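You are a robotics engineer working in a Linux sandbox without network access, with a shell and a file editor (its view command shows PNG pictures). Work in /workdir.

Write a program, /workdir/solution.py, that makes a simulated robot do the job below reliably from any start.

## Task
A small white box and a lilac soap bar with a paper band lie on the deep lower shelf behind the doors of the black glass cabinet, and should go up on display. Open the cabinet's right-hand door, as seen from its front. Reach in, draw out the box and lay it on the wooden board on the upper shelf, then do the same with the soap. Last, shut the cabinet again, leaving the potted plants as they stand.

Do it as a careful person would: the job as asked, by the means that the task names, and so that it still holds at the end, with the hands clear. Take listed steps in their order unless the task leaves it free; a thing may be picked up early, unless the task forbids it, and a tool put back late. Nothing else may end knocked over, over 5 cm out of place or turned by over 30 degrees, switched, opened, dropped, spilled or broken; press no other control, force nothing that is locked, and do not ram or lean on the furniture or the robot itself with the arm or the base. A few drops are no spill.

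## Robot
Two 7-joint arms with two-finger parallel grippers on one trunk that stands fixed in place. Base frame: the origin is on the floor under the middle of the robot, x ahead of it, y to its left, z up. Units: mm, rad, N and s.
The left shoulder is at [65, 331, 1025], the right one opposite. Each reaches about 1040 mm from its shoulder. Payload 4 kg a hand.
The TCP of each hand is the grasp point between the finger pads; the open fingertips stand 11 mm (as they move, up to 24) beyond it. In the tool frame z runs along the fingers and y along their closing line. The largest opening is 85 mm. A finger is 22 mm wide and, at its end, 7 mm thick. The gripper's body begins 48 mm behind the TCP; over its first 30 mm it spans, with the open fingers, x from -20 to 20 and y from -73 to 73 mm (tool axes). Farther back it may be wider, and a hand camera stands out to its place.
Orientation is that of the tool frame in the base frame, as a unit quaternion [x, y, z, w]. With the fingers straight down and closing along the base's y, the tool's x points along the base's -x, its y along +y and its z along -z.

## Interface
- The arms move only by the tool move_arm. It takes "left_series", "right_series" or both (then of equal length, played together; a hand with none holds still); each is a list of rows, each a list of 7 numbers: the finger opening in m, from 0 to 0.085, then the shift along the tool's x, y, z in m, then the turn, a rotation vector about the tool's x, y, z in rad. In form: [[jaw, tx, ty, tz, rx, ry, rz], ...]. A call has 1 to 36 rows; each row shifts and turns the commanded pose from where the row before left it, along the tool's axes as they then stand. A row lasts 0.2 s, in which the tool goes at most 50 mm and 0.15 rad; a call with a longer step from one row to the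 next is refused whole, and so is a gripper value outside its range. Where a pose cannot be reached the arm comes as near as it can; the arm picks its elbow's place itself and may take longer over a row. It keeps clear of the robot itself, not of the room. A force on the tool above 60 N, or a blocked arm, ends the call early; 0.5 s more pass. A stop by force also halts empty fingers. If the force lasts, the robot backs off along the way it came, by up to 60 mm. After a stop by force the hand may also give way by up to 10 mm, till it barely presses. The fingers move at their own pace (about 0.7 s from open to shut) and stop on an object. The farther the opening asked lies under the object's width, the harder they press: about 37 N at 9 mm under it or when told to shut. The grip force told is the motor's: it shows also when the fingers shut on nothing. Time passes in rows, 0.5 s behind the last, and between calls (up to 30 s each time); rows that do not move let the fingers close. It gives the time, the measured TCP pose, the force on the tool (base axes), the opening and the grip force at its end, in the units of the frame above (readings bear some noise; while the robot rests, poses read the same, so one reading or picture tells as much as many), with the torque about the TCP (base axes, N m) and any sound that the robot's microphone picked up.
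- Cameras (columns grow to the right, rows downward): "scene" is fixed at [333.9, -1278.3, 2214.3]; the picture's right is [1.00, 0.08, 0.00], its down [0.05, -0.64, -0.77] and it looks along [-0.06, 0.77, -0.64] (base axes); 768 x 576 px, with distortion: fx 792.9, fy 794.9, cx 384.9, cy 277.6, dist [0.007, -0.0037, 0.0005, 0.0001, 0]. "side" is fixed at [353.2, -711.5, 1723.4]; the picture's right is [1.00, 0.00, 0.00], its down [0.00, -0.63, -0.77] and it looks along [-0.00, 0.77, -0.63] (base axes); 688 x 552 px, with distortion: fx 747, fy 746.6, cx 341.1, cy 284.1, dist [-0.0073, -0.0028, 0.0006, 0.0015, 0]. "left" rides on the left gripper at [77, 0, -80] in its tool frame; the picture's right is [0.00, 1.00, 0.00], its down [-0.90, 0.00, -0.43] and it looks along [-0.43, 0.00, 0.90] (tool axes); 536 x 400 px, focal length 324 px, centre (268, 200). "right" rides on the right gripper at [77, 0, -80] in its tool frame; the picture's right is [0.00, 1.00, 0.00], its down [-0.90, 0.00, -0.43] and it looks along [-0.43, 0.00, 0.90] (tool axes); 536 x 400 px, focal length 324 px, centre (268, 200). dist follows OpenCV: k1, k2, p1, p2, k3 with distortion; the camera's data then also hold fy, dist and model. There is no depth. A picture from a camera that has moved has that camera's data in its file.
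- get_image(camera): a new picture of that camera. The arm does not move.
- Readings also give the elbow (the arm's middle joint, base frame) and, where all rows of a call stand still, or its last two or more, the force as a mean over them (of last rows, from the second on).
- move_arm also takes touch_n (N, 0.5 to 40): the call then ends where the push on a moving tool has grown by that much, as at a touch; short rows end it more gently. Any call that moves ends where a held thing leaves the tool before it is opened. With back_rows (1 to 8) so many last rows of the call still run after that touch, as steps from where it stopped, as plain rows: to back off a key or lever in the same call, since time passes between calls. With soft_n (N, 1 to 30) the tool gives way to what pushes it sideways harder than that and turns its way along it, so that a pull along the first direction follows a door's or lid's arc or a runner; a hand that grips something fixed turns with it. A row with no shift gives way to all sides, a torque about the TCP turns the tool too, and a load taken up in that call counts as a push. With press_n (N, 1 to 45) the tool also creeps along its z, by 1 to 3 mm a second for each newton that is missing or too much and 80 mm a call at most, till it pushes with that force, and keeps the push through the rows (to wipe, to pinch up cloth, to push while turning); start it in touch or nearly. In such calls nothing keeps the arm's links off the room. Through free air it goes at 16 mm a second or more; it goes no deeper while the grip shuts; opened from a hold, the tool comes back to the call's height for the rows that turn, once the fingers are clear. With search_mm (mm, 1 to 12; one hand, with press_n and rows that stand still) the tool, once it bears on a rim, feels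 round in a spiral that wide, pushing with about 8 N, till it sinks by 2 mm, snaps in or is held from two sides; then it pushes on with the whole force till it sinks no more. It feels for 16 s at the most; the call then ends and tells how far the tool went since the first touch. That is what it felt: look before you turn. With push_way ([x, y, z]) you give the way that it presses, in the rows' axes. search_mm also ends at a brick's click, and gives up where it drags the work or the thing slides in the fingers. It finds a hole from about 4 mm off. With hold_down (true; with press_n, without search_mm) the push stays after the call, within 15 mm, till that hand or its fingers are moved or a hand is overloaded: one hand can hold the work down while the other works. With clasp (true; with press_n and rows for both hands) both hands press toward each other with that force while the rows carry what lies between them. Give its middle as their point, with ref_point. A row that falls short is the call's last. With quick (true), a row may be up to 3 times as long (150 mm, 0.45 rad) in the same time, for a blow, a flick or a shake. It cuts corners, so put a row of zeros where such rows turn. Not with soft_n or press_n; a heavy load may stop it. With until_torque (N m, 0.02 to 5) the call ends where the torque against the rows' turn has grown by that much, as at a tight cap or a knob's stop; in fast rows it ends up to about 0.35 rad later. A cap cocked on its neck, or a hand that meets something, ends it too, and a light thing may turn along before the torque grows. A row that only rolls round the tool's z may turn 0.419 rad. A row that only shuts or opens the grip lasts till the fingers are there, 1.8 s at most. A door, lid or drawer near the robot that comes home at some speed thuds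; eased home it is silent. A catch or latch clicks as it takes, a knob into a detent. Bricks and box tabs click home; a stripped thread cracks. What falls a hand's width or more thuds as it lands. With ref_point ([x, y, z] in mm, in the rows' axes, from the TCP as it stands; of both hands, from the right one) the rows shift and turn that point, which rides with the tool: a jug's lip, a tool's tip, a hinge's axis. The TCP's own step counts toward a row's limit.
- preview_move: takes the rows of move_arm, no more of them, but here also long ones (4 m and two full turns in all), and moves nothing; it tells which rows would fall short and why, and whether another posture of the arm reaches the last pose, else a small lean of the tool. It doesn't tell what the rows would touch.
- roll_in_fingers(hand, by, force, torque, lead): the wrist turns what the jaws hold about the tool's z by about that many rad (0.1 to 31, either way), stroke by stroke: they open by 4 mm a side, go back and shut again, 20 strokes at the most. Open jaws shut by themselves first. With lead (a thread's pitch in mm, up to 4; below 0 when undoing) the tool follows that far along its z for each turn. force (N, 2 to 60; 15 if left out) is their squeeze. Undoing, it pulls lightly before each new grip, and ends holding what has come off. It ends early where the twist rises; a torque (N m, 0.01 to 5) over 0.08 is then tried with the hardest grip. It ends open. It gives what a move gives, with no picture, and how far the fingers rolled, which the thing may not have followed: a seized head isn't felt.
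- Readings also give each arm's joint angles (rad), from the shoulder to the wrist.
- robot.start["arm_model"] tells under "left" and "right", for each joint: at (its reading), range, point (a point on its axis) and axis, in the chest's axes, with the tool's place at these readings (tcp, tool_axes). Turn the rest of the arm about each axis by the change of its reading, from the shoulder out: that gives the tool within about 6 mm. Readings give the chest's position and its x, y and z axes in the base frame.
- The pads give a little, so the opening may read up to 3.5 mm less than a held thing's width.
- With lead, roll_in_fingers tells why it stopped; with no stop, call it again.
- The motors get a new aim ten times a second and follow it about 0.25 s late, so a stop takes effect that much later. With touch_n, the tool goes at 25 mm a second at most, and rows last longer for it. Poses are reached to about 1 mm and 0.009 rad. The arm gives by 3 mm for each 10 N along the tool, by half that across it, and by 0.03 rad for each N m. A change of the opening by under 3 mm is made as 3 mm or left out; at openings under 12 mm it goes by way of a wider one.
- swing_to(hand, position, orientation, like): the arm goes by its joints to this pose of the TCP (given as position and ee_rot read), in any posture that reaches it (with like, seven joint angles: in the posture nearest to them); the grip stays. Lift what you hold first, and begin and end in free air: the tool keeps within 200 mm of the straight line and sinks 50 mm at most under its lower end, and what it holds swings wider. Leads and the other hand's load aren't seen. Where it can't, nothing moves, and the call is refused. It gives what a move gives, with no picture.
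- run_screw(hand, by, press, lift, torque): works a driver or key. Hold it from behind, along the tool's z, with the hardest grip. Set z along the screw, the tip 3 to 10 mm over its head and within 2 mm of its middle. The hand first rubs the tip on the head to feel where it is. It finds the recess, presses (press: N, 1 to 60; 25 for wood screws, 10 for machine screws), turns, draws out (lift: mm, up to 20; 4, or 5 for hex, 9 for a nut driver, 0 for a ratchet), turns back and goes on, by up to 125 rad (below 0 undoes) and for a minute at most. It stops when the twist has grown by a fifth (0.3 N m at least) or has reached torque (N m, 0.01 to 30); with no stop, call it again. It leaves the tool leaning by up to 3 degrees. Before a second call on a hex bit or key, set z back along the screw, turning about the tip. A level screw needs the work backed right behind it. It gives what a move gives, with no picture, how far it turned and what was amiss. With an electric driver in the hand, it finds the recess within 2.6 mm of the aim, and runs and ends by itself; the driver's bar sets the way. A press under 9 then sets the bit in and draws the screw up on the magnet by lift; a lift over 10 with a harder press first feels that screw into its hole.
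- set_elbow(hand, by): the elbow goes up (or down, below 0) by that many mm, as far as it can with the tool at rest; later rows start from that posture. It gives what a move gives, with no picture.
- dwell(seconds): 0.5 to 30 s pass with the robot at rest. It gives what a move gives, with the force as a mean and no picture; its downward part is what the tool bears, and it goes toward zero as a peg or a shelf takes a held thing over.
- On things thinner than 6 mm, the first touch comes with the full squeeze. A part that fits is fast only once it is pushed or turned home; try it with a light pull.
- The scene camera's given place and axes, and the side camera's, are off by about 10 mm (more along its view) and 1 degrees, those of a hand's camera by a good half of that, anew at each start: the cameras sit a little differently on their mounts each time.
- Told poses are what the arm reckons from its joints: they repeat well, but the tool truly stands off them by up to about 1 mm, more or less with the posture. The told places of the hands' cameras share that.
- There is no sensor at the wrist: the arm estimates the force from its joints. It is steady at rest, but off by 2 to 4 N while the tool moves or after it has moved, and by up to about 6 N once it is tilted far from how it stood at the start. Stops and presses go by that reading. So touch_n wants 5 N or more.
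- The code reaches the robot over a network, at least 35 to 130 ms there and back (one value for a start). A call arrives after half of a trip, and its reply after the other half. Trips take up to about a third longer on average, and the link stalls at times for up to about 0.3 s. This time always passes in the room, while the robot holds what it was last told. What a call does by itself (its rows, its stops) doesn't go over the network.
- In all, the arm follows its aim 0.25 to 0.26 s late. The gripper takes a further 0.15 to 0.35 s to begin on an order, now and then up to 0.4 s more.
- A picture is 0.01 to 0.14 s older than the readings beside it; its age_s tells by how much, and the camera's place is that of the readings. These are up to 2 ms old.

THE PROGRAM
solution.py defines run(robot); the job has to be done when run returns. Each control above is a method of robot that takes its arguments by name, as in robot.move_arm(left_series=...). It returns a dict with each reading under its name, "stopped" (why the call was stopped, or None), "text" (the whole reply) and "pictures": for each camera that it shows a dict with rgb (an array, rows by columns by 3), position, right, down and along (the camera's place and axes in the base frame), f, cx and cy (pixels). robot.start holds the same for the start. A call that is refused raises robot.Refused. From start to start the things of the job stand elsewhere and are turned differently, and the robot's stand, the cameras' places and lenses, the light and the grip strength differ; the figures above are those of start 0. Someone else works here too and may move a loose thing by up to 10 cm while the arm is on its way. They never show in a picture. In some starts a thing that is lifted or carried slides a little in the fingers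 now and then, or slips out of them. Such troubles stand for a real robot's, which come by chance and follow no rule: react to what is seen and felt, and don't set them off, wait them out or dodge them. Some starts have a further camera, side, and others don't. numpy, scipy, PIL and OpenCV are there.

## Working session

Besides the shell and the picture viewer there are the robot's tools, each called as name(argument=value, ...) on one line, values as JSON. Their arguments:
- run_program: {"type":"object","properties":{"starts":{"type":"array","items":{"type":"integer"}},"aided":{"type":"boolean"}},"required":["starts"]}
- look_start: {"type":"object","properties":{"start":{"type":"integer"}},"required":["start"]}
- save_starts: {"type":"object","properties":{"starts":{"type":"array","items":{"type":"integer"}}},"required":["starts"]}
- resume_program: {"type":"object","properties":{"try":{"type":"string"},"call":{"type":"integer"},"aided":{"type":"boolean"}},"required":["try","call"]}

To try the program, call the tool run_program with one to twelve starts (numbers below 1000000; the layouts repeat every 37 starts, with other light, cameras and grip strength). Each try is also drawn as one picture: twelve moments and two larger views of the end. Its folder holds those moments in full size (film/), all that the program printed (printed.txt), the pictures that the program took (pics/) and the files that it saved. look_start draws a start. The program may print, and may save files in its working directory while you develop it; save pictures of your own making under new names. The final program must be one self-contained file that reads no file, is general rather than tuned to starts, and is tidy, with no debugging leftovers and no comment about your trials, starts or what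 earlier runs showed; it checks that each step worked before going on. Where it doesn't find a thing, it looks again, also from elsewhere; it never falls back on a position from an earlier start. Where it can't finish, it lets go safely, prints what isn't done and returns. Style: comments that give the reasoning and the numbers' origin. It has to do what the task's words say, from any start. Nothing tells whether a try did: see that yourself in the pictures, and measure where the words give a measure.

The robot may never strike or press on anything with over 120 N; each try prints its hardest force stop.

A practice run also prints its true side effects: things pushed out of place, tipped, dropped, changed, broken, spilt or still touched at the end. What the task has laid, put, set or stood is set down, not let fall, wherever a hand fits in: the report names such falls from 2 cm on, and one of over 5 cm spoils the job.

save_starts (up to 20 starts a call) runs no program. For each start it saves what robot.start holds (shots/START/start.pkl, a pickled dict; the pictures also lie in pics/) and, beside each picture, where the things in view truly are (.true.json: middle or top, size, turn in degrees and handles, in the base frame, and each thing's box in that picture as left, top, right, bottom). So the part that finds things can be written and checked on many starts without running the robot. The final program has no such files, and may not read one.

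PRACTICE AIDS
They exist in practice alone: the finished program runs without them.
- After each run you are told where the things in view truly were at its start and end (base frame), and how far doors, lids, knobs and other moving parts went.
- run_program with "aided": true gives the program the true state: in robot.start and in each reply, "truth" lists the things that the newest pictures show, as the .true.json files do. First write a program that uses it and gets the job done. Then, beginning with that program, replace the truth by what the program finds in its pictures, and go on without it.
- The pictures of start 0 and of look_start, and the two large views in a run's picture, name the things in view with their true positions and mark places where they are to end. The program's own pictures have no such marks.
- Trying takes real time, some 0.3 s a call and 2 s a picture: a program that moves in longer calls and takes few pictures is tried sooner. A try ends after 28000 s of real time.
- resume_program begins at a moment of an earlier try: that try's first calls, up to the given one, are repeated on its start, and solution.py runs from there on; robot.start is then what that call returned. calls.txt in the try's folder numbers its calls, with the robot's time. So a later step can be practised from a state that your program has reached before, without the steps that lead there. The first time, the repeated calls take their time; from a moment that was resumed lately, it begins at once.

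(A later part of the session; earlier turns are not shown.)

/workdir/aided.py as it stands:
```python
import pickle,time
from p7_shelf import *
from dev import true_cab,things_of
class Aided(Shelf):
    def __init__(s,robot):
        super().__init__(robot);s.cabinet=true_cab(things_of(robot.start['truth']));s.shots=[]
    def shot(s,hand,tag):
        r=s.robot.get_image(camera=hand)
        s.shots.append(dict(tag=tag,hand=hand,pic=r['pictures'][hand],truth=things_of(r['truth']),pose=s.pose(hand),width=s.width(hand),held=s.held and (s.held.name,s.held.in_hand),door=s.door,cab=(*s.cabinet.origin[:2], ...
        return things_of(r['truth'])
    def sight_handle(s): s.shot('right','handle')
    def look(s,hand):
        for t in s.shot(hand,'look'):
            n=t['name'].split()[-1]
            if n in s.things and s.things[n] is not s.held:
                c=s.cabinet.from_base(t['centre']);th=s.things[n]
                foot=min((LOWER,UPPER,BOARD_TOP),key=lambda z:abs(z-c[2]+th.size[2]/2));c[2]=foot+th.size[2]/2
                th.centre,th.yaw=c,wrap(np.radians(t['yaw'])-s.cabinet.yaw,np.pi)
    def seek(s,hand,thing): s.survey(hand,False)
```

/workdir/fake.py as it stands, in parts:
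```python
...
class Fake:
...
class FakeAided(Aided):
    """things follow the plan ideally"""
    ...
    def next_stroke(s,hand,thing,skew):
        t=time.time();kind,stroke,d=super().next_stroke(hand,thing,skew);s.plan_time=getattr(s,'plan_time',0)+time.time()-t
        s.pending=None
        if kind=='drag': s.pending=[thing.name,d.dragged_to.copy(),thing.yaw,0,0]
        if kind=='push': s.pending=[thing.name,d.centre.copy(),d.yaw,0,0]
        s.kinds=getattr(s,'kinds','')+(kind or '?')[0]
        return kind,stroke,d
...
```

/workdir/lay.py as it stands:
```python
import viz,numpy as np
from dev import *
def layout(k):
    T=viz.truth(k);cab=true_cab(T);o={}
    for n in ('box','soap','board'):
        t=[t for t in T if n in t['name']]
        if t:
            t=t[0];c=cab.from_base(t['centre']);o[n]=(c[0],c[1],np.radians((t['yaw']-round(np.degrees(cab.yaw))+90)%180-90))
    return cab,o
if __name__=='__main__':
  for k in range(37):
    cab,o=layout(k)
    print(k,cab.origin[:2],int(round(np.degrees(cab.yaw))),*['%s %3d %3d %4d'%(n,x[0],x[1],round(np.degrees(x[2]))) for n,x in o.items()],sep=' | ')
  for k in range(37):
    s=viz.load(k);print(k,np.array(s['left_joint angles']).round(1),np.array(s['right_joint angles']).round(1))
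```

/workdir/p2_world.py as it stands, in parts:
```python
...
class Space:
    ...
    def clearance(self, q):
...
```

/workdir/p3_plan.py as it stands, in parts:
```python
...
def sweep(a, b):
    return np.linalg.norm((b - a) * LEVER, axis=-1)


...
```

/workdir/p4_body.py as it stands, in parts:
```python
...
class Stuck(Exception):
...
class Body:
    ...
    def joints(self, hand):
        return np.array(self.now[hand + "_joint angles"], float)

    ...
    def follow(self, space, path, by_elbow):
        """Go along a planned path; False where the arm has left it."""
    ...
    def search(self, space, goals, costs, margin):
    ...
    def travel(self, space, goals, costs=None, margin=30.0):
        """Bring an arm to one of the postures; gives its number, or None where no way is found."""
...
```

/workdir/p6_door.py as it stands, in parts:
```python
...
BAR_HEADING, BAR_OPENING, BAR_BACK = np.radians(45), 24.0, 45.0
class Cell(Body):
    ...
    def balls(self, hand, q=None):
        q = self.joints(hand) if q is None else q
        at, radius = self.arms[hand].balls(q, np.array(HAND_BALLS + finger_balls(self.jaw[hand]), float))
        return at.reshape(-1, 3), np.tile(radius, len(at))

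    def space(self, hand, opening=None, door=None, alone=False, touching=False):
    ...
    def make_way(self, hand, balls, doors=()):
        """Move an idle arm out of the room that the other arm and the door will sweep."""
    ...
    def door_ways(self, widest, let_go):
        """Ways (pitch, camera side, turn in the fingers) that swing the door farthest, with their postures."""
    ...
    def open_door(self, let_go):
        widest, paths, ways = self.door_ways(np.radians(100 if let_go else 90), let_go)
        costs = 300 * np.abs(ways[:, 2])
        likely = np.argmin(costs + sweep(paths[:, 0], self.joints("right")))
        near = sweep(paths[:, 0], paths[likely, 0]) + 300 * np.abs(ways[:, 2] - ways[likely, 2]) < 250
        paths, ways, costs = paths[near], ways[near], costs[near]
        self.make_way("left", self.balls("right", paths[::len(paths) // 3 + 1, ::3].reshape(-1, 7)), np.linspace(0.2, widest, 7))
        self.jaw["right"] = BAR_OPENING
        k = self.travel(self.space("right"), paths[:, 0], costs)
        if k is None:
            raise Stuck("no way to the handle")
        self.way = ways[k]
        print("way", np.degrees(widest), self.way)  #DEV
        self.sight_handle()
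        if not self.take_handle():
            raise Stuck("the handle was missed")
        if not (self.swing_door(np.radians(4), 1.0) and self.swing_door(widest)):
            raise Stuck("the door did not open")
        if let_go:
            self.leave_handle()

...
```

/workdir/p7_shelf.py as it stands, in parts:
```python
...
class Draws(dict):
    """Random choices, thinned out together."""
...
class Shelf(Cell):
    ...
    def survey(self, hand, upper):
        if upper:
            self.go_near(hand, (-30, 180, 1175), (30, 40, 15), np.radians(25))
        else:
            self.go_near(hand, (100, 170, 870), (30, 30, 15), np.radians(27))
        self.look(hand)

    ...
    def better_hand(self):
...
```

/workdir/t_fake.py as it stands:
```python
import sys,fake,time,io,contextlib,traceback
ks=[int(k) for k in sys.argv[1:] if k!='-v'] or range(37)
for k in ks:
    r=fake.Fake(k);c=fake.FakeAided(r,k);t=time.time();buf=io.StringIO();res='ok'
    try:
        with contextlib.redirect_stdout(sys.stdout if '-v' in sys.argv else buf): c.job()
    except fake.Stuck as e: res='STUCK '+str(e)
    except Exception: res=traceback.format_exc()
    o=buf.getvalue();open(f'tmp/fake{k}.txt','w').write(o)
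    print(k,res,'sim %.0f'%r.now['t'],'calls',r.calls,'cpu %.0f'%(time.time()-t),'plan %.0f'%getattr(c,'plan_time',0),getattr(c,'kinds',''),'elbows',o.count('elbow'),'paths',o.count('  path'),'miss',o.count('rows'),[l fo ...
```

```bash
cd /workdir && export OMP_NUM_THREADS=1 && cat > tmp/d1.py <<'E'
import sys;sys.path.insert(0,'/workdir')
import fake,time
from fake import *
for k in map(int,sys.argv[1:]):
    r=Fake(k);c=FakeAided(r,k)
    t=time.time();widest,paths,ways=c.door_ways(np.radians(90),False)
    print(k,'widest',np.degrees(widest),len(paths),'t',time.time()-t)
    print(np.unique(np.c_[np.degrees(ways[:,0]).round(),ways[:,1]],axis=0,return_counts=True))
    q=paths[:,0]
    print(c.joints('right').round(2))
    fam=np.sign(q[:,[1,5]])
    for f in np.unique(fam,axis=0):
        m=(fam==f).all(1);print(f,m.sum(),q[m].mean(0).round(2),q[m].std(0).round(2),c.space('right',24).clearance(q[m]).round()[:10])
E
python3 tmp/d1.py 5 0 2 6 10 34 7 1 24 9
```

```text
5 widest 90.0 42 t 0.5756313800811768
(array([[35., -1.],
       [35.,  1.],
       [45., -1.],
       [55., -1.]]), array([ 9,  5, 13, 15]))
[ 0.6  -0.01  0.11  1.31  0.    1.84  2.65]
[-1.  1.] 12 [-1.44 -0.4  -1.83  1.84 -1.05  0.67 -1.68] [0.13 0.09 0.21 0.14 0.32 0.17 1.44] [22. 17. 22. 17. 21. 21. 18. 21. 21. 18.]
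[ 1. -1.] 21 [ 0.07  0.39 -1.04  1.88 -1.62 -0.55 -1.09] [0.37 0.19 0.56 0.18 0.63 0.36 0.96] [30. 30. 30. 30. 30. 30. 30. 30. 30. 30.]
[1. 1.] 9 [ 1.54  0.32  0.94  1.92 -0.61  0.56 -2.24] [0.65 0.09 0.86 0.15 0.93 0.12 0.48] [30. 30. 30. 30. 30. 28. 30. 30. 23.]
0 widest 90.0 35 t 0.6211636066436768
(array([[35., -1.],
       [35.,  1.],
       [45., -1.],
       [55., -1.]]), array([ 2,  7, 17,  9]))
[0.51 0.02 0.   1.29 0.   1.84 2.64]
[-1. -1.] 2 [-1.12 -0.52 -1.62  1.94  1.8  -0.56 -0.53] [0.04 0.01 0.02 0.09 0.27 0.07 1.32] [27. 30.]
[-1.  1.] 7 [-1.19 -0.43 -1.77  1.88 -0.99  0.52 -1.96] [0.08 0.08 0.15 0.06 0.3  0.08 1.33] [30. 28. 27. 28. 30. 27. 28.]
[ 1. -1.] 21 [ 0.1   0.49 -1.32  1.8  -1.9  -0.84 -0.88] [0.08 0.13 0.21 0.15 0.29 0.2  0.79] [30. 30. 30. 30. 30. 30. 30. 30. 30. 30.]
[1. 1.] 5 [ 0.84  0.59 -0.42  1.99  0.75  0.84 -1.97] [1.   0.24 1.51 0.06 1.29 0.37 0.48] [30. 30. 30. 30. 30.]
2 widest 90.0 113 t 0.48819756507873535
(array([[ 0., -1.],
       [20., -1.],
       [20.,  1.],
       [35., -1.],
       [35.,  1.],
       [45., -1.],
       [55., -1.]]), array([ 2, 15,  9, 17, 24, 11, 35]))
[ 0.69  0.26 -0.02  1.    0.    1.88  2.43]
[ 1. -1.] 76 [ 0.58  0.89 -1.2   1.45 -1.27 -1.12 -1.04] [0.25 0.24 0.58 0.29 0.77 0.35 0.79] [ 15.  -7. -21.  -7. -21. -21.  -7.  29. -21.  -7.]
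[1. 1.] 37 [ 0.69  0.86 -0.99  1.47  1.36  1.   -0.05] [0.41 0.27 0.87 0.24 0.91 0.48 1.57] [ -7. -21. -21. -21.  -7.  -7.  -7. -21. -21.  -7.]
6 widest 59.99999999999999 6 t 0.22388315200805664
(array([[55., -1.]]), array([6]))
[-1.27 -0.23 -0.71  1.31 -0.17  2.   -2.64]
[-1.  1.] 2 [ 0.21 -0.29 -0.13  2.15 -0.42  0.75 -2.47] [0.22 0.   0.15 0.   0.1  0.03 0.11] [30. 30.]
[1. 1.] 4 [-2.26  0.3  -2.72  2.15 -0.11  0.69 -2.74] [0. 0. 0. 0. 0. 0. 0.] [30. 30. 30. 30.]
10 widest 90.0 35 t 0.4656672477722168
(array([[35., -1.],
       [35.,  1.],
       [45., -1.],
       [55., -1.]]), array([ 2,  1, 12, 20]))
[ 1.71 -0.13  1.07  1.27  0.12  1.93  2.54]
[-1.  1.] 11 [-1.81 -0.36 -2.07  1.7  -0.81  0.81 -2.3 ] [0.14 0.06 0.21 0.08 0.19 0.09 0.17] [16. 30. 30. 16. 29. 16. 29. 29. 29. 16.]
[ 1. -1.] 13 [-0.33  0.52 -1.37  1.78 -2.21 -0.68 -0.62] [0.07 0.11 0.16 0.1  0.23 0.18 0.18] [30. 30. 30. 30. 30. 30. 30. 30. 30. 30.]
[1. 1.] 11 [ 1.08  0.28  0.66  1.84 -1.07  0.58 -1.72] [0.62 0.07 0.77 0.16 0.69 0.28 1.28] [20. 30. 30. 30. 18. 18. 30. 30. 30. 30.]
34 widest 90.0 13 t 0.3755323886871338
(array([[55., -1.]]), array([13]))
[-0.44 -0.06 -0.01  1.36 -0.    1.84 -2.72]
[-1.  1.] 12 [-1.05 -0.34 -0.92  1.95 -0.88  1.06 -1.93] [0.8  0.18 0.57 0.01 0.26 0.21 0.25] [23. 18. 30. 18. 30. 30. 18. 30. 18. 18.]
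[1. 1.] 1 [-1.49  0.07 -1.78  1.94 -0.34  0.7  -2.42] [0. 0. 0. 0. 0. 0. 0.] [30.]
7 widest 90.0 150 t 0.6088590621948242
(array([[ 0., -1.],
       [ 0.,  1.],
       [20., -1.],
       [20.,  1.],
       [35., -1.],
       [35.,  1.],
       [45., -1.],
       [55., -1.]]), array([ 3,  1,  7, 21, 31, 28, 44, 15]))
[ 0.48  0.09 -0.08  1.11  0.01  1.94  2.58]
[-1. -1.] 1 [-2.05 -0.47 -2.47  1.4   2.25 -1.17  1.34] [0. 0. 0. 0. 0. 0. 0.] [30.]
[-1.  1.] 3 [-2.06 -0.45 -2.41  1.57 -1.15  1.13 -1.54] [0. 0. 0. 0. 0. 0. 0.] [30. 30. 30.]
[ 1. -1.] 57 [ 0.15  0.78 -0.99  1.67  0.01 -0.78  0.24] [0.41 0.36 0.85 0.14 2.11 0.24 1.07] [30. 30. 30. 30. 30. 30. 30. 30. 30. 30.]
[1. 1.] 89 [ 0.06  0.72 -0.97  1.71 -0.2   0.61 -0.75] [0.38 0.31 0.67 0.15 0.91 0.25 1.56] [30. 30. 30. 30. 30. 30. 30. 30. 30. 30.]
1 widest 90.0 159 t 0.5443041324615479
(array([[ 0., -1.],
       [ 0.,  1.],
       [20., -1.],
       [20.,  1.],
       [35., -1.],
       [35.,  1.],
       [45., -1.]]), array([ 9,  7, 19, 21, 38, 38, 27]))
[ 0.85  0.53 -0.09  0.58  0.05  2.03  2.23]
[-1. -1.] 3 [-2.06 -0.75 -2.68  1.02  2.05 -0.98  0.14] [0.01 0.02 0.02 0.11 0.16 0.05 1.32] [30. 30. 30.]
[-1.  1.] 2 [-2.01 -0.76 -2.56  1.06 -1.23  1.01 -1.87] [0.03 0.04 0.09 0.12 0.08 0.1  0.15] [30. 30.]
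[ 1. -1.] 68 [ 0.58  1.02 -0.94  1.23  0.04 -0.7  -0.07] [0.26 0.3  0.79 0.2  1.92 0.27 1.12] [30. 30. 30. 30. 30. 30. 30. 29. 30. 30.]
[1. 1.] 86 [ 0.64  0.93 -0.68  1.25 -0.28  0.64 -0.43] [0.29 0.29 0.81 0.17 1.25 0.28 1.41] [29. 30. 30. 30. 30. 30. 30. 29. 30. 30.]
24 widest 90.0 200 t 0.6675381660461426
(array([[ 0., -1.],
       [ 0.,  1.],
       [20., -1.],
       [20.,  1.],
       [35., -1.],
       [35.,  1.],
       [45., -1.],
       [55., -1.]]), array([11,  5, 11, 26, 31, 40, 52, 24]))
[ 0.62  0.22 -0.06  1.06  0.01  1.87  2.46]
[-1. -1.] 3 [-2.06 -0.55 -2.55  1.33  2.1  -1.12  0.32] [0.   0.02 0.04 0.17 0.27 0.04 1.21] [-11. -11.   4.]
[-1.  1.] 3 [-2.05 -0.54 -2.54  1.35 -1.04  1.09 -1.78] [0.   0.02 0.03 0.1  0.13 0.04 0.13] [  2.   2. -11.]
[ 1. -1.] 86 [ 0.25  0.88 -1.06  1.54 -0.34 -0.71  0.06] [0.34 0.34 0.75 0.19 2.07 0.31 1.17] [10.  4.  2.  4.  4. 29.  4.  2. 29. 19.]
[1. 1.] 108 [ 0.28  0.81 -0.89  1.57 -0.16  0.65 -0.71] [0.35 0.34 0.72 0.19 1.11 0.27 1.43] [14.  2.  4. 29. 10.  2. 14. 29. 19. 14.]
9 widest 90.0 117 t 0.5706124305725098
(array([[ 0., -1.],
       [ 0.,  1.],
       [20., -1.],
       [20.,  1.],
       [35., -1.],
       [35.,  1.],
       [45., -1.],
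       [55., -1.]]), array([ 1,  3,  6, 10, 19, 19, 37, 22]))
[ 0.57  0.19 -0.07  1.    0.01  1.96  2.5 ]
[-1. -1.] 4 [-2.05 -0.42 -2.6   1.5   2.2  -1.02  1.35] [0.11 0.04 0.14 0.1  0.07 0.1  0.11] [25. 30. 30. 25.]
[-1.  1.] 1 [-1.93 -0.44 -2.4   1.59 -1.15  1.05 -1.61] [0. 0. 0. 0. 0. 0. 0.] [22.]
[ 1. -1.] 45 [ 0.08  0.87 -1.29  1.68 -0.84 -0.67  0.41] [0.28 0.35 0.59 0.19 1.95 0.26 1.  ] [30. 30. 30. 30. 30. 30. 30. 30. 30. 30.]
[1. 1.] 67 [ 0.27  0.67 -0.85  1.67 -0.06  0.66 -1.13] [0.41 0.33 0.74 0.17 0.99 0.25 1.38] [30. 30. 30. 30. 30. 30. 30. 30. 30. 30.]
```

```bash
cd /workdir && export OMP_NUM_THREADS=1 && python3 - <<'E'
s=open('p6_door.py').read()
a=s.index("        costs = 300 * np.abs(ways[:, 2])");b=s.index('        print("way"')
s=s[:a]+'''        costs = 300 * np.abs(ways[:, 2])
        self.jaw["right"] = BAR_OPENING
        plan = self.search(self.space("right", alone=True), paths[:, 0], costs, 30.0)
        if plan is None:
            raise Stuck("no way to the handle")
        k = np.argmin(sweep(paths[:, 0], plan[0][-1]) + 0.01 * costs)
        self.make_way("left", self.balls("right", np.vstack([plan[0][::4], paths[k, ::2]])), np.linspace(0.2, widest, 7))
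        if not self.follow(self.space("right"), *plan) and self.travel(self.space("right"), paths[k, :1]) is None:
            raise Stuck("no way to the handle")
        self.way = ways[k]
'''+s[b:]
open('p6_door.py','w').write(s)
E
timeout 550 python3 t_fake.py -v 5
```

```text
coverage {'left': np.int64(167), 'right': np.int64(52)}
  path right share 1.0 rounds 7 cost 1550 t 0.0
way 90.0 [ 0.785 -1.    -0.058]
handle 8.0 [0. 0. 0.]
door 4.0 [0. 0. 0.] 8.0 [0. 0. 0.] {}
door 27.7 [0. 0. 0.] 8.0 [0. 0. 0.] {}
door 48.5 [0. 0. 0.] 8.0 [0. 0. 0.] {}
door 69.2 [0. 0. 0.] 8.0 [0. 0. 0.] {}
door 90.0 [0. 0. 0.] 8.0 [0. 0. 0.] {}
  path left share 1.0 rounds 15 cost 1542 t 25.6
  plans []
  plans [(300, ['drag', 'grasp'])]
  chosen ['drag', 'grasp'] to [118. 134. 756.] angle -0 heading -41 skew -9 along -30 open 65 
  path left share 1.0 rounds 9 cost 751 t 40.6
  after drag [118.068 133.905 756.   ] -50.0 meant [118.068 133.905 756.   ]
  plans [(68, ['grasp'])]
  chosen ['grasp'] to [118. 134. 756.] angle 0 heading -42 skew -8 along -16 open 79 
  path left share 1.0 rounds 41 cost 2343 t 58.0
picked box 77.2
  lay at [ 253.  193. 1076.] -9.0 cost 89.0
  down [0. 0. 0.] [ 237.144  194.269 1087.198]
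laid box [ 253.059  192.993 1076.   ] -9.030902422147875 89.8
  path left share 1.0 rounds 45 cost 1987 t 89.8
   elbow -13 miss 8
  plans [(56, ['grasp'])]
  chosen ['grasp'] to [262. 116. 756.] angle 0 heading -17 skew 0 along -11 open 85 across
picked soap 106.88
  lay at [ 183.  124. 1076.] -117.0 cost 42.0
  down [0. 0. 0.] [ 172.544  128.611 1087.164]
laid soap [ 182.623  123.739 1076.   ] -116.85774982269238 119.47999999999999
  path left share 1.0 rounds 41 cost 1513 t 119.5
door 66.8 [0. 0. 0.] 8.0 [0. 0. 0.] {}
door 43.6 [0. 0. 0.] 8.0 [0. 0. 0.] {}
door 23.3 [0. 0. 0.] 8.0 [0. 0. 0.] {}
door 3.0 [0. 0. 0.] 8.0 [0. 0. 0.] {}
door 0.8 [0. 0. 0.] 8.0 [0. 0. 0.] {}
door -1.0 [0. 0. 0.] 8.0 [0. 0. 0.] {}
5 ok sim 142 calls 62 cpu 7 plan 1 ?dgg elbows 0 paths 0 miss 0 []
```

```bash
cd /workdir && export OMP_NUM_THREADS=1 && (timeout 560 python3 t_fake.py $(seq 0 18) > tmp/fa.txt 2>&1 & timeout 560 python3 t_fake.py $(seq 19 36) > tmp/fb.txt 2>&1; wait; cat tmp/fa.txt tmp/fb.txt | cut -c1-220)
```

```text
0 ok sim 150 calls 63 cpu 9 plan 1 dgg elbows 0 paths 8 miss 1 ["coverage {'left': np.int64(180), 'right': np.int64(0)}", 'way 90.0 [ 0.611 -1.     0.154]']
1 ok sim 136 calls 61 cpu 12 plan 0 dgg elbows 1 paths 5 miss 0 ["coverage {'left': np.int64(182), 'right': np.int64(0)}", 'way 90.0 [ 0.611  1.    -1.085]']
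2 STUCK the hand finds no way into the cabinet sim 48 calls 23 cpu 3 plan 0 g elbows 1 paths 4 miss 0 ["coverage {'left': np.int64(181), 'right': np.int64(0)}", 'way 90.0 [ 0.96  -1.    -1.001]']
3 ok sim 117 calls 60 cpu 13 plan 0 gg elbows 4 paths 7 miss 0 ["coverage {'left': np.int64(180), 'right': np.int64(0)}", 'way 90.0 [ 0.611 -1.     0.154]']
4 STUCK the box could not be gripped sim 43 calls 21 cpu 10 plan 6 ???????????? elbows 1 paths 3 miss 0 ["coverage {'left': np.int64(181), 'right': np.int64(0)}", 'way 90.0 [ 0.96  -1.    -1.001]']
5 ok sim 142 calls 62 cpu 7 plan 1 ?dgg elbows 1 paths 6 miss 0 ["coverage {'left': np.int64(167), 'right': np.int64(52)}", 'way 90.0 [ 0.785 -1.    -0.058]']
6 ok sim 175 calls 69 cpu 12 plan 0 dgg elbows 5 paths 10 miss 1 ["coverage {'left': np.int64(86), 'right': np.int64(0)}", 'way 59.99999999999999 [ 0.96  -1.     0.004]']
7 ok sim 150 calls 66 cpu 5 plan 0 dgdg elbows 1 paths 9 miss 0 ["coverage {'left': np.int64(178), 'right': np.int64(105)}", 'way 90.0 [ 0.785 -1.    -1.036]']
8 STUCK the box could not be gripped sim 49 calls 19 cpu 5 plan 1 ???????????? elbows 1 paths 4 miss 0 ["coverage {'left': np.int64(181), 'right': np.int64(0)}", 'way 90.0 [0.611 1.    0.089]']
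9 STUCK the left arm finds no place to wait sim 0 calls 0 cpu 2 plan 0  elbows 0 paths 1 miss 0 ["coverage {'left': np.int64(180), 'right': np.int64(72)}"]
10 ok sim 178 calls 76 cpu 9 plan 0 gdg elbows 1 paths 8 miss 1 ["coverage {'left': np.int64(111), 'right': np.int64(138)}", 'way 100.0 [ 0.96  -1.    -0.491]']
11 STUCK the box could not be gripped sim 47 calls 17 cpu 5 plan 2 ???????????? elbows 0 paths 3 miss 0 ["coverage {'left': np.int64(167), 'right': np.int64(51)}", 'way 90.0 [ 0.785 -1.    -0.002]']
12 ok sim 143 calls 63 cpu 8 plan 0 dgg elbows 1 paths 7 miss 0 ["coverage {'left': np.int64(167), 'right': np.int64(51)}", 'way 90.0 [ 0.785 -1.    -0.002]']
13 STUCK the box could not be gripped sim 49 calls 19 cpu 4 plan 2 ???????????? elbows 0 paths 3 miss 0 ["coverage {'left': np.int64(167), 'right': np.int64(51)}", 'way 90.0 [ 0.785 -1.    -0.002]']
14 ok sim 181 calls 81 cpu 12 plan 1 dpgdg elbows 6 paths 13 miss 0 ["coverage {'left': np.int64(178), 'right': np.int64(106)}", 'way 90.0 [ 0.785 -1.    -1.036]']
15 STUCK the handle was missed sim 193 calls 70 cpu 43 plan 0 gg elbows 6 paths 11 miss 0 ["coverage {'left': np.int64(111), 'right': np.int64(138)}", 'way 100.0 [ 0.96  -1.    -0.491]']
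16 STUCK no place on the board for the soap sim 92 calls 42 cpu 5 plan 1 gdg elbows 0 paths 4 miss 0 ["coverage {'left': np.int64(182), 'right': np.int64(0)}", 'way 90.0 [ 0.611  1.    -0.593]']
17 ok sim 120 calls 56 cpu 4 plan 0 gdg elbows 0 paths 5 miss 0 ["coverage {'left': np.int64(167), 'right': np.int64(51)}", 'way 90.0 [ 0.785 -1.    -0.058]']
18 ok sim 149 calls 62 cpu 9 plan 0 gg elbows 2 paths 9 miss 1 ["coverage {'left': np.int64(180), 'right': np.int64(0)}", 'way 90.0 [ 0.611 -1.     0.154]']
19 STUCK the left arm finds no place to wait sim 0 calls 0 cpu 2 plan 0  elbows 0 paths 1 miss 0 ["coverage {'left': np.int64(180), 'right': np.int64(87)}"]
20 ok sim 127 calls 63 cpu 5 plan 1 ??dpgg elbows 0 paths 5 miss 0 ["coverage {'left': np.int64(179), 'right': np.int64(106)}", 'way 90.0 [ 0.611  1.    -1.125]']
21 ok sim 122 calls 57 cpu 8 plan 2 ???dgg elbows 1 paths 5 miss 0 ["coverage {'left': np.int64(167), 'right': np.int64(52)}", 'way 90.0 [ 0.785 -1.    -0.058]']
22 ok sim 106 calls 55 cpu 3 plan 0 gdg elbows 0 paths 5 miss 0 ["coverage {'left': np.int64(179), 'right': np.int64(106)}", 'way 90.0 [ 0.611  1.    -1.116]']
23 STUCK no place on the board for the soap sim 97 calls 41 cpu 6 plan 0 gg elbows 0 paths 5 miss 0 ["coverage {'left': np.int64(182), 'right': np.int64(0)}", 'way 90.0 [ 0.611  1.    -0.61 ]']
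24 ok sim 141 calls 62 cpu 6 plan 0 dgg elbows 1 paths 6 miss 0 ["coverage {'left': np.int64(180), 'right': np.int64(40)}", 'way 90.0 [ 0.611  1.    -0.695]']
25 ok sim 127 calls 64 cpu 7 plan 3 ???????dpgg elbows 2 paths 6 miss 0 ["coverage {'left': np.int64(180), 'right': np.int64(40)}", 'way 90.0 [ 0.611  1.    -1.116]']
26 ok sim 164 calls 71 cpu 7 plan 0 dpgg elbows 1 paths 8 miss 1 ["coverage {'left': np.int64(179), 'right': np.int64(105)}", 'way 90.0 [ 0.611  1.    -1.155]']
27 ok sim 158 calls 71 cpu 8 plan 1 ?ddgg elbows 3 paths 8 miss 0 ["coverage {'left': np.int64(180), 'right': np.int64(39)}", 'way 90.0 [ 0.611  1.    -1.116]']
28 ok sim 149 calls 62 cpu 7 plan 0 dgg elbows 1 paths 8 miss 0 ["coverage {'left': np.int64(178), 'right': np.int64(103)}", 'way 90.0 [ 0.611  1.    -1.116]']
29 ok sim 166 calls 77 cpu 8 plan 1 ?dpgdg elbows 3 paths 9 miss 0 ["coverage {'left': np.int64(178), 'right': np.int64(104)}", 'way 90.0 [ 0.785 -1.    -1.06 ]']
30 ok sim 122 calls 55 cpu 7 plan 0 gg elbows 1 paths 7 miss 0 ["coverage {'left': np.int64(178), 'right': np.int64(106)}", 'way 90.0 [ 0.611  1.    -1.116]']
31 ok sim 175 calls 74 cpu 12 plan 1 gdg elbows 1 paths 7 miss 1 ["coverage {'left': np.int64(111), 'right': np.int64(138)}", 'way 100.0 [ 0.96  -1.    -0.491]']
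32 ok sim 110 calls 54 cpu 5 plan 0 gg elbows 1 paths 6 miss 0 ["coverage {'left': np.int64(180), 'right': np.int64(39)}", 'way 90.0 [ 0.611  1.    -0.695]']
33 STUCK the box could not be gripped sim 74 calls 30 cpu 6 plan 3 ??????????dp elbows 2 paths 3 miss 0 ["coverage {'left': np.int64(178), 'right': np.int64(106)}", 'way 90.0 [ 0.611  1.    -1.116]']
34 STUCK the box could not be gripped sim 64 calls 29 cpu 17 plan 4 ???????????? elbows 1 paths 5 miss 1 ["coverage {'left': np.int64(25), 'right': np.int64(178)}", 'way 84.99999999999999 [ 0.96  -1.    -0.702]']
35 ok sim 202 calls 79 cpu 28 plan 0 dgg elbows 2 paths 13 miss 0 ["coverage {'left': np.int64(111), 'right': np.int64(138)}", 'way 100.0 [ 0.96  -1.    -0.491]']
36 ok sim 146 calls 69 cpu 12 plan 1 gpg elbows 5 paths 9 miss 0 ["coverage {'left': np.int64(86), 'right': np.int64(0)}", 'way 59.99999999999999 [ 0.96  -1.     0.004]']
```

```bash
cd /workdir && export OMP_NUM_THREADS=1 && cat > tmp/d2.py <<'E'
import sys;sys.path.insert(0,'/workdir')
import fake,time,io,contextlib,inspect
from fake import *
import p7_shelf
orig=Draws.keep
def keep(s,w):
    o=orig(s,w)
    if V and np.ndim(w): print('   ',inspect.stack()[1].function,inspect.stack()[1].lineno,len(s.cost),'->',len(o.cost))
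    return o
Draws.keep=keep
for k in map(int,sys.argv[1:]):
    V=False
    r=Fake(k);c=FakeAided(r,k)
    with contextlib.redirect_stdout(io.StringIO()):
        h=c.better_hand();c.open_door(h=='right');c.survey(h,True);c.survey(h,False)
    V=True;print('==',k,h,c.box.centre,np.degrees(c.box.yaw),c.soap.centre,np.degrees(c.soap.yaw))
    c.next_stroke(h,c.box,np.radians(14))
E
python3 tmp/d2.py 4 8 11 13 34
```

```text
== 4 left [232. 230. 756.] -22.0 [247. 130. 756.] -90.0
    grasps 78 8000 -> 2068
    grasps 86 2068 -> 1627
    fitting 92 1627 -> 0
    grasps 78 20000 -> 3092
    grasps 86 3092 -> 1887
    fitting 92 1887 -> 472
    next_stroke 153 472 -> 2500
    drags 108 2500 -> 0
    fitting 92 0 -> 0
    grasps 78 20000 -> 2475
    grasps 86 2475 -> 1048
    fitting 92 1048 -> 45
    next_stroke 153 45 -> 270
    pushes 132 270 -> 0
    fitting 92 0 -> 0
    grasps 78 20000 -> 2605
    grasps 86 2605 -> 1468
    fitting 92 1468 -> 391
    next_stroke 153 391 -> 2346
    pushes 132 2346 -> 31
    fitting 92 31 -> 0
    drags 108 0 -> 0
    fitting 92 0 -> 0
  plans []
== 8 left [291. 213. 756.] 88.0 [306.  96. 756.] 20.0
    grasps 78 8000 -> 0
    grasps 86 0 -> 0
    fitting 92 0 -> 0
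    grasps 78 20000 -> 0
    grasps 86 0 -> 0
    fitting 92 0 -> 0
    next_stroke 153 0 -> 0
    drags 108 0 -> 0
    fitting 92 0 -> 0
    grasps 78 20000 -> 1387
    grasps 86 1387 -> 1198
    fitting 92 1198 -> 26
    next_stroke 153 26 -> 156
    pushes 132 156 -> 0
    fitting 92 0 -> 0
    grasps 78 20000 -> 1314
    grasps 86 1314 -> 1112
    fitting 92 1112 -> 28
    next_stroke 153 28 -> 168
    pushes 132 168 -> 0
    fitting 92 0 -> 0
    drags 108 0 -> 0
    fitting 92 0 -> 0
  plans []
== 11 left [252. 225. 756.] -77.0 [225. 100. 756.] -32.0
    grasps 78 8000 -> 3
    grasps 86 3 -> 3
    fitting 92 3 -> 0
    grasps 78 20000 -> 0
    grasps 86 0 -> 0
    fitting 92 0 -> 0
    next_stroke 153 0 -> 0
    drags 108 0 -> 0
    fitting 92 0 -> 0
    grasps 78 20000 -> 1419
    grasps 86 1419 -> 1406
    fitting 92 1406 -> 5
    next_stroke 153 5 -> 30
    pushes 132 30 -> 0
    fitting 92 0 -> 0
    grasps 78 20000 -> 1409
    grasps 86 1409 -> 1064
    fitting 92 1064 -> 110
    next_stroke 153 110 -> 660
    pushes 132 660 -> 0
    fitting 92 0 -> 0
    drags 108 0 -> 0
    fitting 92 0 -> 0
  plans []
== 13 left [298. 221. 756.] 82.0 [321. 110. 756.] 45.0
    grasps 78 8000 -> 0
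    grasps 86 0 -> 0
    fitting 92 0 -> 0
    grasps 78 20000 -> 0
    grasps 86 0 -> 0
    fitting 92 0 -> 0
    next_stroke 153 0 -> 0
    drags 108 0 -> 0
    fitting 92 0 -> 0
    grasps 78 20000 -> 1384
    grasps 86 1384 -> 1033
    fitting 92 1033 -> 54
    next_stroke 153 54 -> 324
    pushes 132 324 -> 0
    fitting 92 0 -> 0
    grasps 78 20000 -> 1356
    grasps 86 1356 -> 1097
    fitting 92 1097 -> 60
    next_stroke 153 60 -> 360
    pushes 132 360 -> 5
    fitting 92 5 -> 0
    drags 108 0 -> 0
    fitting 92 0 -> 0
  plans []
== 34 right [300. 215. 756.] 70.0 [270.  88. 756.] -14.999999999999998
    grasps 78 8000 -> 0
    grasps 86 0 -> 0
    fitting 92 0 -> 0
    grasps 78 20000 -> 0
    grasps 86 0 -> 0
    fitting 92 0 -> 0
    next_stroke 153 0 -> 0
    drags 108 0 -> 0
    fitting 92 0 -> 0
    grasps 78 20000 -> 1402
    grasps 86 1402 -> 1357
    fitting 92 1357 -> 223
    next_stroke 153 223 -> 1338
    pushes 132 1338 -> 311
    fitting 92 311 -> 0
    grasps 78 20000 -> 1369
    grasps 86 1369 -> 988
    fitting 92 988 -> 126
    next_stroke 153 126 -> 756
    pushes 132 756 -> 20
    fitting 92 20 -> 0
    drags 108 0 -> 0
    fitting 92 0 -> 0
  plans []
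```

```bash
cd /workdir && ls runs runs/01[2-5]*; for r in runs/01[2-5]*; do echo == $r; cut -c1-200 $r/printed.txt | tail -25; done
```

```text
runs:
003_start10
004_start10
005_start10
006_start16
007_start16
008_start16
009_start2
010_start5
011_start5
012_start5
013_start5
014_start5
015_start5

runs/012_start5:
calls.txt
film
film.png
log.pkl
pics
printed.txt
solution.py

runs/013_start5:
calls.txt
film
film.png
log.pkl
pics
printed.txt
solution.py

runs/014_start5:
calls.txt
film
film.png
log.pkl
pics
printed.txt
solution.py

runs/015_start5:
calls.txt
film
film.png
log.pkl
pics
printed.txt
solution.py
== runs/012_start5
goto 64 51.4556884765625
  path left share 1.0 rounds 27 cost 3251 t 38.4
   rows 5 miss 4 [ 0.    0.    0.01 -0.   -0.01  0.    0.  ]
   rows 24 miss 13 [-0.02 -0.   -0.02  0.    0.   -0.01 -0.  ]
   rows 24 miss 6 [-0.01  0.   -0.01 -0.   -0.    0.    0.01]
   rows 22 miss 17 [ 0.    0.01  0.01 -0.    0.04 -0.   -0.04]
28
view F [0.2 1.8 0.2] w 85.1 0.0 tcp [130.1 168.4 859.5] [(' box', [261.0, 235.0, 756.0], -50.0, 0), ('soap', [262.0, 116.0, 756.0], 73.0, 0)]
goto 56 8.84228515625
  path left share 1.0 rounds 16 cost 962 t 60.0
   rows 19 miss 10 [ 0.    0.    0.01  0.   -0.02 -0.01  0.01]
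5
above F [-0.6  0.5  0.6] w 0.0 32.1 tcp [231.2 251.5 806.1] [(' box', [305.0, 204.0, 756.0], -49.0, 0), ('soap', [262.0, 116.0, 756.0], 73.0, 0)]
z 6.0 F [-2.2  2.2  0.1] w 0.0 32.1 tcp [229.9 253.  797.7] [(' box', [305.0, 204.0, 756.0], -49.0, 0), ('soap', [262.0, 116.0, 756.0], 73.0, 0)]
z 3.0 F [-3.   2.6  1.1] w 0.0 32.3 tcp [231.4 252.2 794.8] [(' box', [305.0, 204.0, 756.0], -49.0, 0), ('soap', [262.0, 116.0, 756.0], 73.0, 0)]
z 1.5 F [-0.3  1.2 -1.6] w 0.0 32.2 tcp [231.1 252.  793.3] [(' box', [305.0, 204.0, 756.0], -49.0, 0), ('soap', [262.0, 116.0, 756.0], 73.0, 0)]
z 0.0 F [-0.2  1.3  0.8] w 0.0 32.5 tcp [230.9 251.8 791. ] [(' box', [305.0, 204.0, 756.0], -49.0, 0), ('soap', [262.0, 116.0, 756.0], 73.0, 0)]
z -1.0 F [-0.4  0.8  2.1] w 0.0 31.7 tcp [231.  251.8 791.5] [(' box', [305.0, 204.0, 756.0], -49.0, 0), ('soap', [262.0, 116.0, 756.0], 73.0, 0)]
z -2.0 F [-1.3  1.5  2.8] w 0.0 32.3 tcp [229.5 252.9 789.7] [(' box', [305.0, 204.0, 756.0], -49.0, 0), ('soap', [262.0, 116.0, 756.0], 73.0, 0)]
drag F [-1.7  2.   0.4] w 0.0 32.2 tcp [212.9 243.  790.3] [(' box', [305.0, 204.0, 756.0], -49.0, 0), ('soap', [262.0, 116.0, 756.0], 73.0, 0)]
drag F [-0.3  2.3  1. ] w 0.0 31.5 tcp [195.3 233.  789.8] [(' box', [305.0, 204.0, 756.0], -49.0, 0), ('soap', [262.0, 116.0, 756.0], 73.0, 0)]
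drag F [-1.2  0.3  0.4] w 0.0 32.1 tcp [177.5 223.1 790. ] [(' box', [305.0, 204.0, 756.0], -49.0, 0), ('soap', [262.0, 116.0, 756.0], 73.0, 0)]
drag F [-2.3  0.9 -1.9] w 0.0 32.3 tcp [159.6 212.1 789.9] [(' box', [305.0, 204.0, 756.0], -49.0, 0), ('soap', [262.0, 116.0, 756.0], 73.0, 0)]
up F [-0.4  1.8 -1. ] w 0.0 31.8 tcp [160.2 212.7 819.7] [(' box', [305.0, 204.0, 756.0], -49.0, 0), ('soap', [262.0, 116.0, 756.0], 73.0, 0)]
== runs/013_start5
view F [-0.9  3.   0.2] w 85.1 0.1 tcp [130.7 170.7 859.2] [(' box', [261.0, 235.0, 756.0], -50.0, 0), ('soap', [262.0, 116.0, 756.0], 73.0, 0)]
goto 56 8.84228515625
  path left share 1.0 rounds 1 cost 407 t 59.2
   rows 9 miss 24 [ 0.01  0.    0.02  0.   -0.06 -0.01  0.05]
5
above F [-0.4  2.  -0.7] w 0.0 32.1 tcp [230.6 252.3 807.1] [(' box', [305.0, 204.0, 756.0], -49.0, 0), ('soap', [262.0, 116.0, 756.0], 73.0, 0)]
goto 42 35.24066162109375
  path left share 1.0 rounds 28 cost 1220 t 61.9
   rows 3 miss 5 [ 0.    0.    0.   -0.   -0.01  0.01  0.01]
   elbow -38 miss [-0.01 -0.01 -0.04 -0.    0.12  0.01 -0.09]
   rows 6 miss 10 [-0.   -0.01 -0.01  0.    0.02 -0.01 -0.01]
0
above F [-0.6  2.8  0.5] w 0.0 31.7 tcp [274.5 220.7 806.8] [(' box', [305.0, 204.0, 756.0], -49.0, 0), ('soap', [262.0, 116.0, 756.0], 73.0, 0)]
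z F [0.  0.8 2.6] w 0.0 31.1 tcp [274.8 221.5 796.5] [(' box', [305.0, 204.0, 756.0], -49.0, 0), ('soap', [262.0, 116.0, 756.0], 73.0, 0)]
z 0 F [-0.5  1.6  2.4] w 0.0 31.5 tcp [274.4 221.1 794.8] [(' box', [305.0, 204.0, 756.0], -49.0, 0), ('soap', [262.0, 116.0, 756.0], 73.0, 0)]
z 1 F [-0.2  1.1  1.1] w 0.0 32.0 tcp [274.6 221.  793.8] [(' box', [305.0, 204.0, 756.0], -49.0, 0), ('soap', [262.0, 116.0, 756.0], 73.0, 0)]
z 2 F [-0.8  2.1  0.7] w 0.0 31.5 tcp [274.5 221.  792.7] [(' box', [305.0, 204.0, 756.0], -49.0, 0), ('soap', [262.0, 116.0, 756.0], 73.0, 0)]
z 3 F [-2.6  1.6 -0.1] w 0.0 31.7 tcp [274.2 221.2 791.8] [(' box', [305.0, 204.0, 756.0], -49.0, 0), ('soap', [262.0, 116.0, 756.0], 73.0, 0)]
z 4 F [-2.1  1.5  0.4] w 0.0 31.1 tcp [274.5 221.  790.9] [(' box', [305.0, 204.0, 756.0], -49.0, 0), ('soap', [262.0, 116.0, 756.0], 73.0, 0)]
z 5 F [-2.4  1.8  1.7] w 0.0 30.9 tcp [274.4 221.  790.8] [(' box', [305.0, 204.0, 755.0], -49.0, 0), ('soap', [262.0, 116.0, 756.0], 73.0, 0)]
drag F [0.7 1.8 4.1] w 0.0 29.6 tcp [256.4 215.1 790.7] [(' box', [288.0, 198.0, 755.0], -49.0, 0), ('soap', [262.0, 116.0, 756.0], 73.0, 0)]
drag F [0.  1.6 2.4] w 0.0 30.6 tcp [237.  208.5 790.7] [(' box', [271.0, 193.0, 755.0], -44.0, 0), ('soap', [262.0, 115.0, 756.0], 72.0, 0)]
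drag F [1.  4.  4.8] w 0.0 29.6 tcp [218.9 201.2 790.7] [(' box', [258.0, 191.0, 755.0], -35.0, 0), ('soap', [261.0, 115.0, 756.0], 72.0, 0)]
drag F [0.9 2.5 2.9] w 0.0 30.2 tcp [199.7 194.3 790.8] [(' box', [243.0, 189.0, 755.0], -26.0, 0), ('soap', [261.0, 115.0, 756.0], 72.0, 0)]
up F [-1.5  1.6 -0.2] w 0.0 31.5 tcp [199.  194.3 820. ] [(' box', [243.0, 189.0, 756.0], -26.0, 0), ('soap', [261.0, 115.0, 756.0], 72.0, 0)]
== runs/014_start5
before F [-1.6  1.7 -0.1] [-0.14, 0.12, -0.06] w 0.0 31.6 tcp [199.1 194.5 819.8] [(' box', [243.0, 189.0, 756.0], -26.0, 0), ('soap', [261.0, 115.0, 756.0], 72.0, 0)]
over F [1.5 2.2 0.2] [-0.26, 0.3, 0.01] w 0.0 31.7 tcp [230.3 189.5 795.2] [(' box', [243.0, 189.0, 756.0], -26.0, 0), ('soap', [261.0, 115.0, 756.0], 72.0, 0)]
down F [-0.6  1.5  3. ] [-0.21, 0.18, 0.14] w 0.0 30.1 tcp [229.7 189.3 790.9] [(' box', [243.0, 189.0, 755.0], -26.0, 0), ('soap', [261.0, 115.0, 756.0], 72.0, 0)]
None
twisted box open 0 depth 1.5 by 25 F [0.2 1.3 5.6] [-0.41, 0.37, 0.1] w 0.0 29.8 tcp [230.9 197.3 790.9] [(' box', [243.0, 200.0, 755.0], -18.0, 0), ('soap', [261.0, 115.0, 756.0], 72.0, 0)]
before F [-1.1  2.3 -0.3] [-0.43, -0.03, -0.02] w 0.0 31.4 tcp [230.8 199.3 811.2] [(' box', [243.0, 201.0, 756.0], -18.0, 0), ('soap', [261.0, 115.0, 756.0], 72.0, 0)]
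over F [0.2 1.6 0. ] [-0.2, 0.13, -0.04] w 20.0 0.1 tcp [230.8 194.8 795.1] [(' box', [243.0, 201.0, 756.0], -18.0, 0), ('soap', [261.0, 115.0, 756.0], 72.0, 0)]
down F [0.2 0.8 3.6] [-0.16, 0.35, 0.13] w 20.0 0.3 tcp [231.  195.1 790.9] [(' box', [243.0, 201.0, 755.0], -18.0, 0), ('soap', [261.0, 115.0, 756.0], 72.0, 0)]
None
twisted box open 20 depth 1.5 by -25 F [-1.1  3.4  2.9] [-0.34, 0.0, -0.2] w 20.0 0.2 tcp [229.3 201.9 790.8] [(' box', [244.0, 202.0, 755.0], -21.0, 0), ('soap', [261.0, 115.0, 756.0], 72.0, 0)]
before F [-0.5  2.4  0.4] [-0.27, 0.27, -0.09] w 20.0 0.0 tcp [229.3 201.8 811.4] [(' box', [244.0, 202.0, 756.0], -21.0, 0), ('soap', [261.0, 115.0, 756.0], 72.0, 0)]
over F [-1.7  0.8  0.1] [-0.26, 0.01, 0.02] w 20.0 0.0 tcp [231.1 201.8 795.2] [(' box', [244.0, 202.0, 756.0], -21.0, 0), ('soap', [261.0, 115.0, 756.0], 72.0, 0)]
down F [-0.2  1.6  6.3] [-0.2, 0.26, 0.03] w 20.0 0.1 tcp [231.4 202.  790.7] [(' box', [244.0, 202.0, 755.0], -21.0, 0), ('soap', [261.0, 115.0, 756.0], 72.0, 0)]
None
twisted box open 20 depth 3.0 by 25 F [0.2 2.6 5.2] [-0.46, 0.15, 0.17] w 20.0 0.3 tcp [231.9 196.  791. ] [(' box', [240.0, 201.0, 755.0], -18.0, 0), ('soap', [261.0, 115.0, 756.0], 72.0, 0)]
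before F [-2.4  2.1  0.8] [-0.37, 0.08, -0.06] w 20.0 0.0 tcp [230.9 196.8 808.9] [(' box', [239.0, 201.0, 756.0], -18.0, 0), ('soap', [261.0, 115.0, 756.0], 72.0, 0)]
over F [0.1 2.9 0.2] [-0.42, 0.33, -0.15] w 28.1 0.0 tcp [248.3 115.4 795. ] [(' box', [239.0, 201.0, 756.0], -18.0, 0), ('soap', [261.0, 115.0, 756.0], 72.0, 0)]
down F [-1.8  3.1  3.1] [-0.42, 0.13, -0.12] w 28.1 0.1 tcp [246.9 115.8 790.6] [(' box', [239.0, 201.0, 756.0], -18.0, 0), ('soap', [261.0, 115.0, 756.0], 72.0, 0)]
None
twisted soap open 28 depth 1.5 by -35 F [0.1 3.5 1.5] [-0.38, -0.08, -0.05] w 28.1 0.6 tcp [249.5 121.7 791. ] [(' box', [239.0, 201.0, 756.0], -18.0, 0), ('soap', [263.0, 115.0, 756.0], 69.0, 0)]
before F [-1.9  1.6 -1.2] [-0.29, -0.14, 0.17] w 28.1 0.0 tcp [249.5 121.6 805.2] [(' box', [239.0, 201.0, 756.0], -18.0, 0), ('soap', [263.0, 115.0, 756.0], 69.0, 0)]
over F [ 0.1  2.4 -0.1] [-0.47, 0.11, -0.04] w 28.1 0.1 tcp [250.1 116.8 794.5] [(' box', [239.0, 201.0, 756.0], -18.0, 0), ('soap', [263.0, 115.0, 756.0], 69.0, 0)]
down F [0.2 4.  2.8] [-0.3, -0.04, -0.16] w 28.1 0.1 tcp [251.1 114.8 790.7] [(' box', [239.0, 201.0, 756.0], -18.0, 0), ('soap', [263.0, 115.0, 756.0], 69.0, 0)]
None
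twisted soap open 28 depth 3.0 by -35 F [1.2 3.3 2.6] [-0.57, -0.03, -0.31] w 28.1 0.0 tcp [251.9 121.3 790.8] [(' box', [239.0, 201.0, 756.0], -18.0, 0), ('soap', [262.0, 115.0, 756.0], 67.0, 0)]
== runs/015_start5
released F [-0.5  1.   0.8] [-0.2, 0.13, 0.08] w 79.9 0.1 tcp [227.3 197.6 789.7] [(' box', [265.0, 187.0, 756.0], -18.0, 0), ('soap', [260.0, 116.0, 756.0], 67.0, 0)]
x F [-1.4  2.3  0.8] [-0.35, 0.05, 0.01] w 79.9 0.0 tcp [180.2 185.6 802.7] [(' box', [265.0, 187.0, 756.0], -18.0, 0), ('soap', [260.0, 116.0, 756.0], 67.0, 0)]
before F [-1.4  2.3  0.8] [-0.35, 0.05, 0.01] w 79.9 0.0 tcp [180.2 185.6 802.7] [(' box', [265.0, 187.0, 756.0], -18.0, 0), ('soap', [260.0, 116.0, 756.0], 67.0, 0)]
pre F [-0.8  1.3  0.1] [-0.2, 0.19, 0.05] w 79.9 0.1 tcp [190.2 181.9 803. ] [(' box', [265.0, 187.0, 756.0], -18.0, 0), ('soap', [260.0, 116.0, 756.0], 67.0, 0)]
stopped in row 3 (left hand): the force on the tool changed by as much as was asked; the commanded pose now lies on the row's line, as far along as the tool got
in F [-1.4  1.   0.6] [-0.1, -0.1, -0.01] w 79.9 0.0 tcp [189.7 171.6 796.9] [(' box', [265.0, 187.0, 756.0], -18.0, 0), ('soap', [260.0, 116.0, 756.0], 67.0, 0)]
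w 38 F [-1.4  3.4 -0.9] [-0.29, -0.12, -0.1] w 37.7 0.0 tcp [191.2 171.8 796.9] [(' box', [265.0, 187.0, 756.0], -18.0, 0), ('soap', [260.0, 116.0, 756.0], 67.0, 0)]
lifted F [-1.6  3.8 -2. ] [-0.58, -0.15, -0.18] w 37.7 0.1 tcp [189.8 171.  820.8] [(' box', [265.0, 187.0, 756.0], -18.0, 0), ('soap', [260.0, 116.0, 756.0], 67.0, 0)]
dwell F [-1.6  3.7 -1.8] [-0.56, -0.13, -0.17] w 37.7 0.1 tcp [189.7 170.7 821. ] [(' box', [265.0, 187.0, 756.0], -18.0, 0), ('soap', [260.0, 116.0, 756.0], 67.0, 0)]
stopped in row 6 (left hand): the force on the tool changed by as much as was asked; the commanded pose now lies on the row's line, as far along as the tool got
down F [-0.7  2.7 -1. ] [-0.36, -0.11, -0.15] w 37.7 0.1 tcp [193.5 158.8 816.6] [(' box', [265.0, 187.0, 756.0], -18.0, 0), ('soap', [260.0, 116.0, 756.0], 67.0, 0)]
released F [ 0.2  3.3 -0.8] [-0.34, 0.11, -0.2] w 79.9 0.1 tcp [193.2 160.4 814.7] [(' box', [265.0, 187.0, 756.0], -18.0, 0), ('soap', [260.0, 116.0, 756.0], 67.0, 0)]
x F [0.6 1.4 0.1] [-0.25, 0.16, -0.03] w 79.9 0.0 tcp [186.2 144.3 821.5] [(' box', [265.0, 187.0, 756.0], -18.0, 0), ('soap', [260.0, 116.0, 756.0], 67.0, 0)]
before F [0.6 1.4 0.1] [-0.25, 0.16, -0.03] w 79.9 0.0 tcp [186.2 144.3 821.5] [(' box', [265.0, 187.0, 756.0], -18.0, 0), ('soap', [260.0, 116.0, 756.0], 67.0, 0)]
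pre F [-0.2  2.9 -0.4] [-0.65, 0.18, 0.02] w 79.9 0.1 tcp [206.8 178.  804.2] [(' box', [265.0, 187.0, 756.0], -18.0, 0), ('soap', [260.0, 116.0, 756.0], 67.0, 0)]
stopped in row 8 (left hand): the force on the tool changed by as much as was asked; the commanded pose now lies on the row's line, as far along as the tool got
in F [ 0.   1.1 -0.6] [-0.31, 0.13, 0.15] w 80.3 0.0 tcp [238.  182.3 783.6] [(' box', [265.0, 187.0, 756.0], -18.0, 0), ('soap', [270.0, 116.0, 756.0], 69.0, 0)]
w 38 F [-1.2  3.1  3.4] [-0.6, -0.02, -0.3] w 41.4 10.2 tcp [238.7 181.3 786.3] [(' box', [271.0, 182.0, 756.0], -3.0, 0), ('soap', [270.0, 115.0, 756.0], 69.0, 0)]
w 33 F [-0.2  2.9  2.1] [-0.59, 0.03, -0.14] w 39.6 22.3 tcp [238.7 181.4 786.4] [(' box', [271.0, 182.0, 756.0], -3.0, 0), ('soap', [270.0, 115.0, 756.0], 69.0, 0)]
w 0 F [-0.6  2.5  1.8] [-0.57, 0.0, -0.09] w 38.1 32.4 tcp [238.6 181.3 786.4] [(' box', [271.0, 182.0, 756.0], -3.0, 0), ('soap', [270.0, 115.0, 756.0], 69.0, 0)]
lifted F [ 0.7  3.6 -0.2] [-0.44, 0.23, -0.25] w 38.1 32.5 tcp [238.  181.7 809.1] [(' box', [270.0, 183.0, 778.0], -3.0, 0), ('soap', [270.0, 115.0, 756.0], 69.0, 0)]
dwell F [-0.3  2.9 -0.8] [-0.38, 0.09, -0.18] w 38.1 32.7 tcp [238.  181.7 808.8] [(' box', [270.0, 183.0, 778.0], -2.0, 0), ('soap', [270.0, 115.0, 756.0], 69.0, 0)]
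stopped in row 5 (left hand): the force on the tool changed by as much as was asked; the commanded pose now lies on the row's line, as far along as the tool got
down F [-2.  2.  3.] [-0.42, 0.23, -0.3] w 37.7 32.3 tcp [253.7 184.4 786.3] [(' box', [286.0, 186.0, 756.0], -2.0, 0), ('soap', [270.0, 115.0, 756.0], 69.0, 0)]
released F [ 0.3  2.2 -0.2] [-0.23, 0.19, -0.05] w 80.7 0.0 tcp [253.8 184.7 786.2] [(' box', [286.0, 186.0, 756.0], -2.0, 0), ('soap', [269.0, 108.0, 756.0], 70.0, 0)]
```

```bash
cd /workdir && cat > solution.py <<'E'
import sys,pickle,time;sys.path.insert(0,'/workdir')
from aided import *
def run(robot):
    c=Aided(robot)
    try:
        c.open_door(False);c.survey('left',True);c.survey('left',False)
        print('door',np.degrees(c.door))
    finally:
        pickle.dump(c.log,open('log.pkl','wb'));pickle.dump(c.shots,open('shots.pkl','wb'))
E
```

```text
(no output)
```

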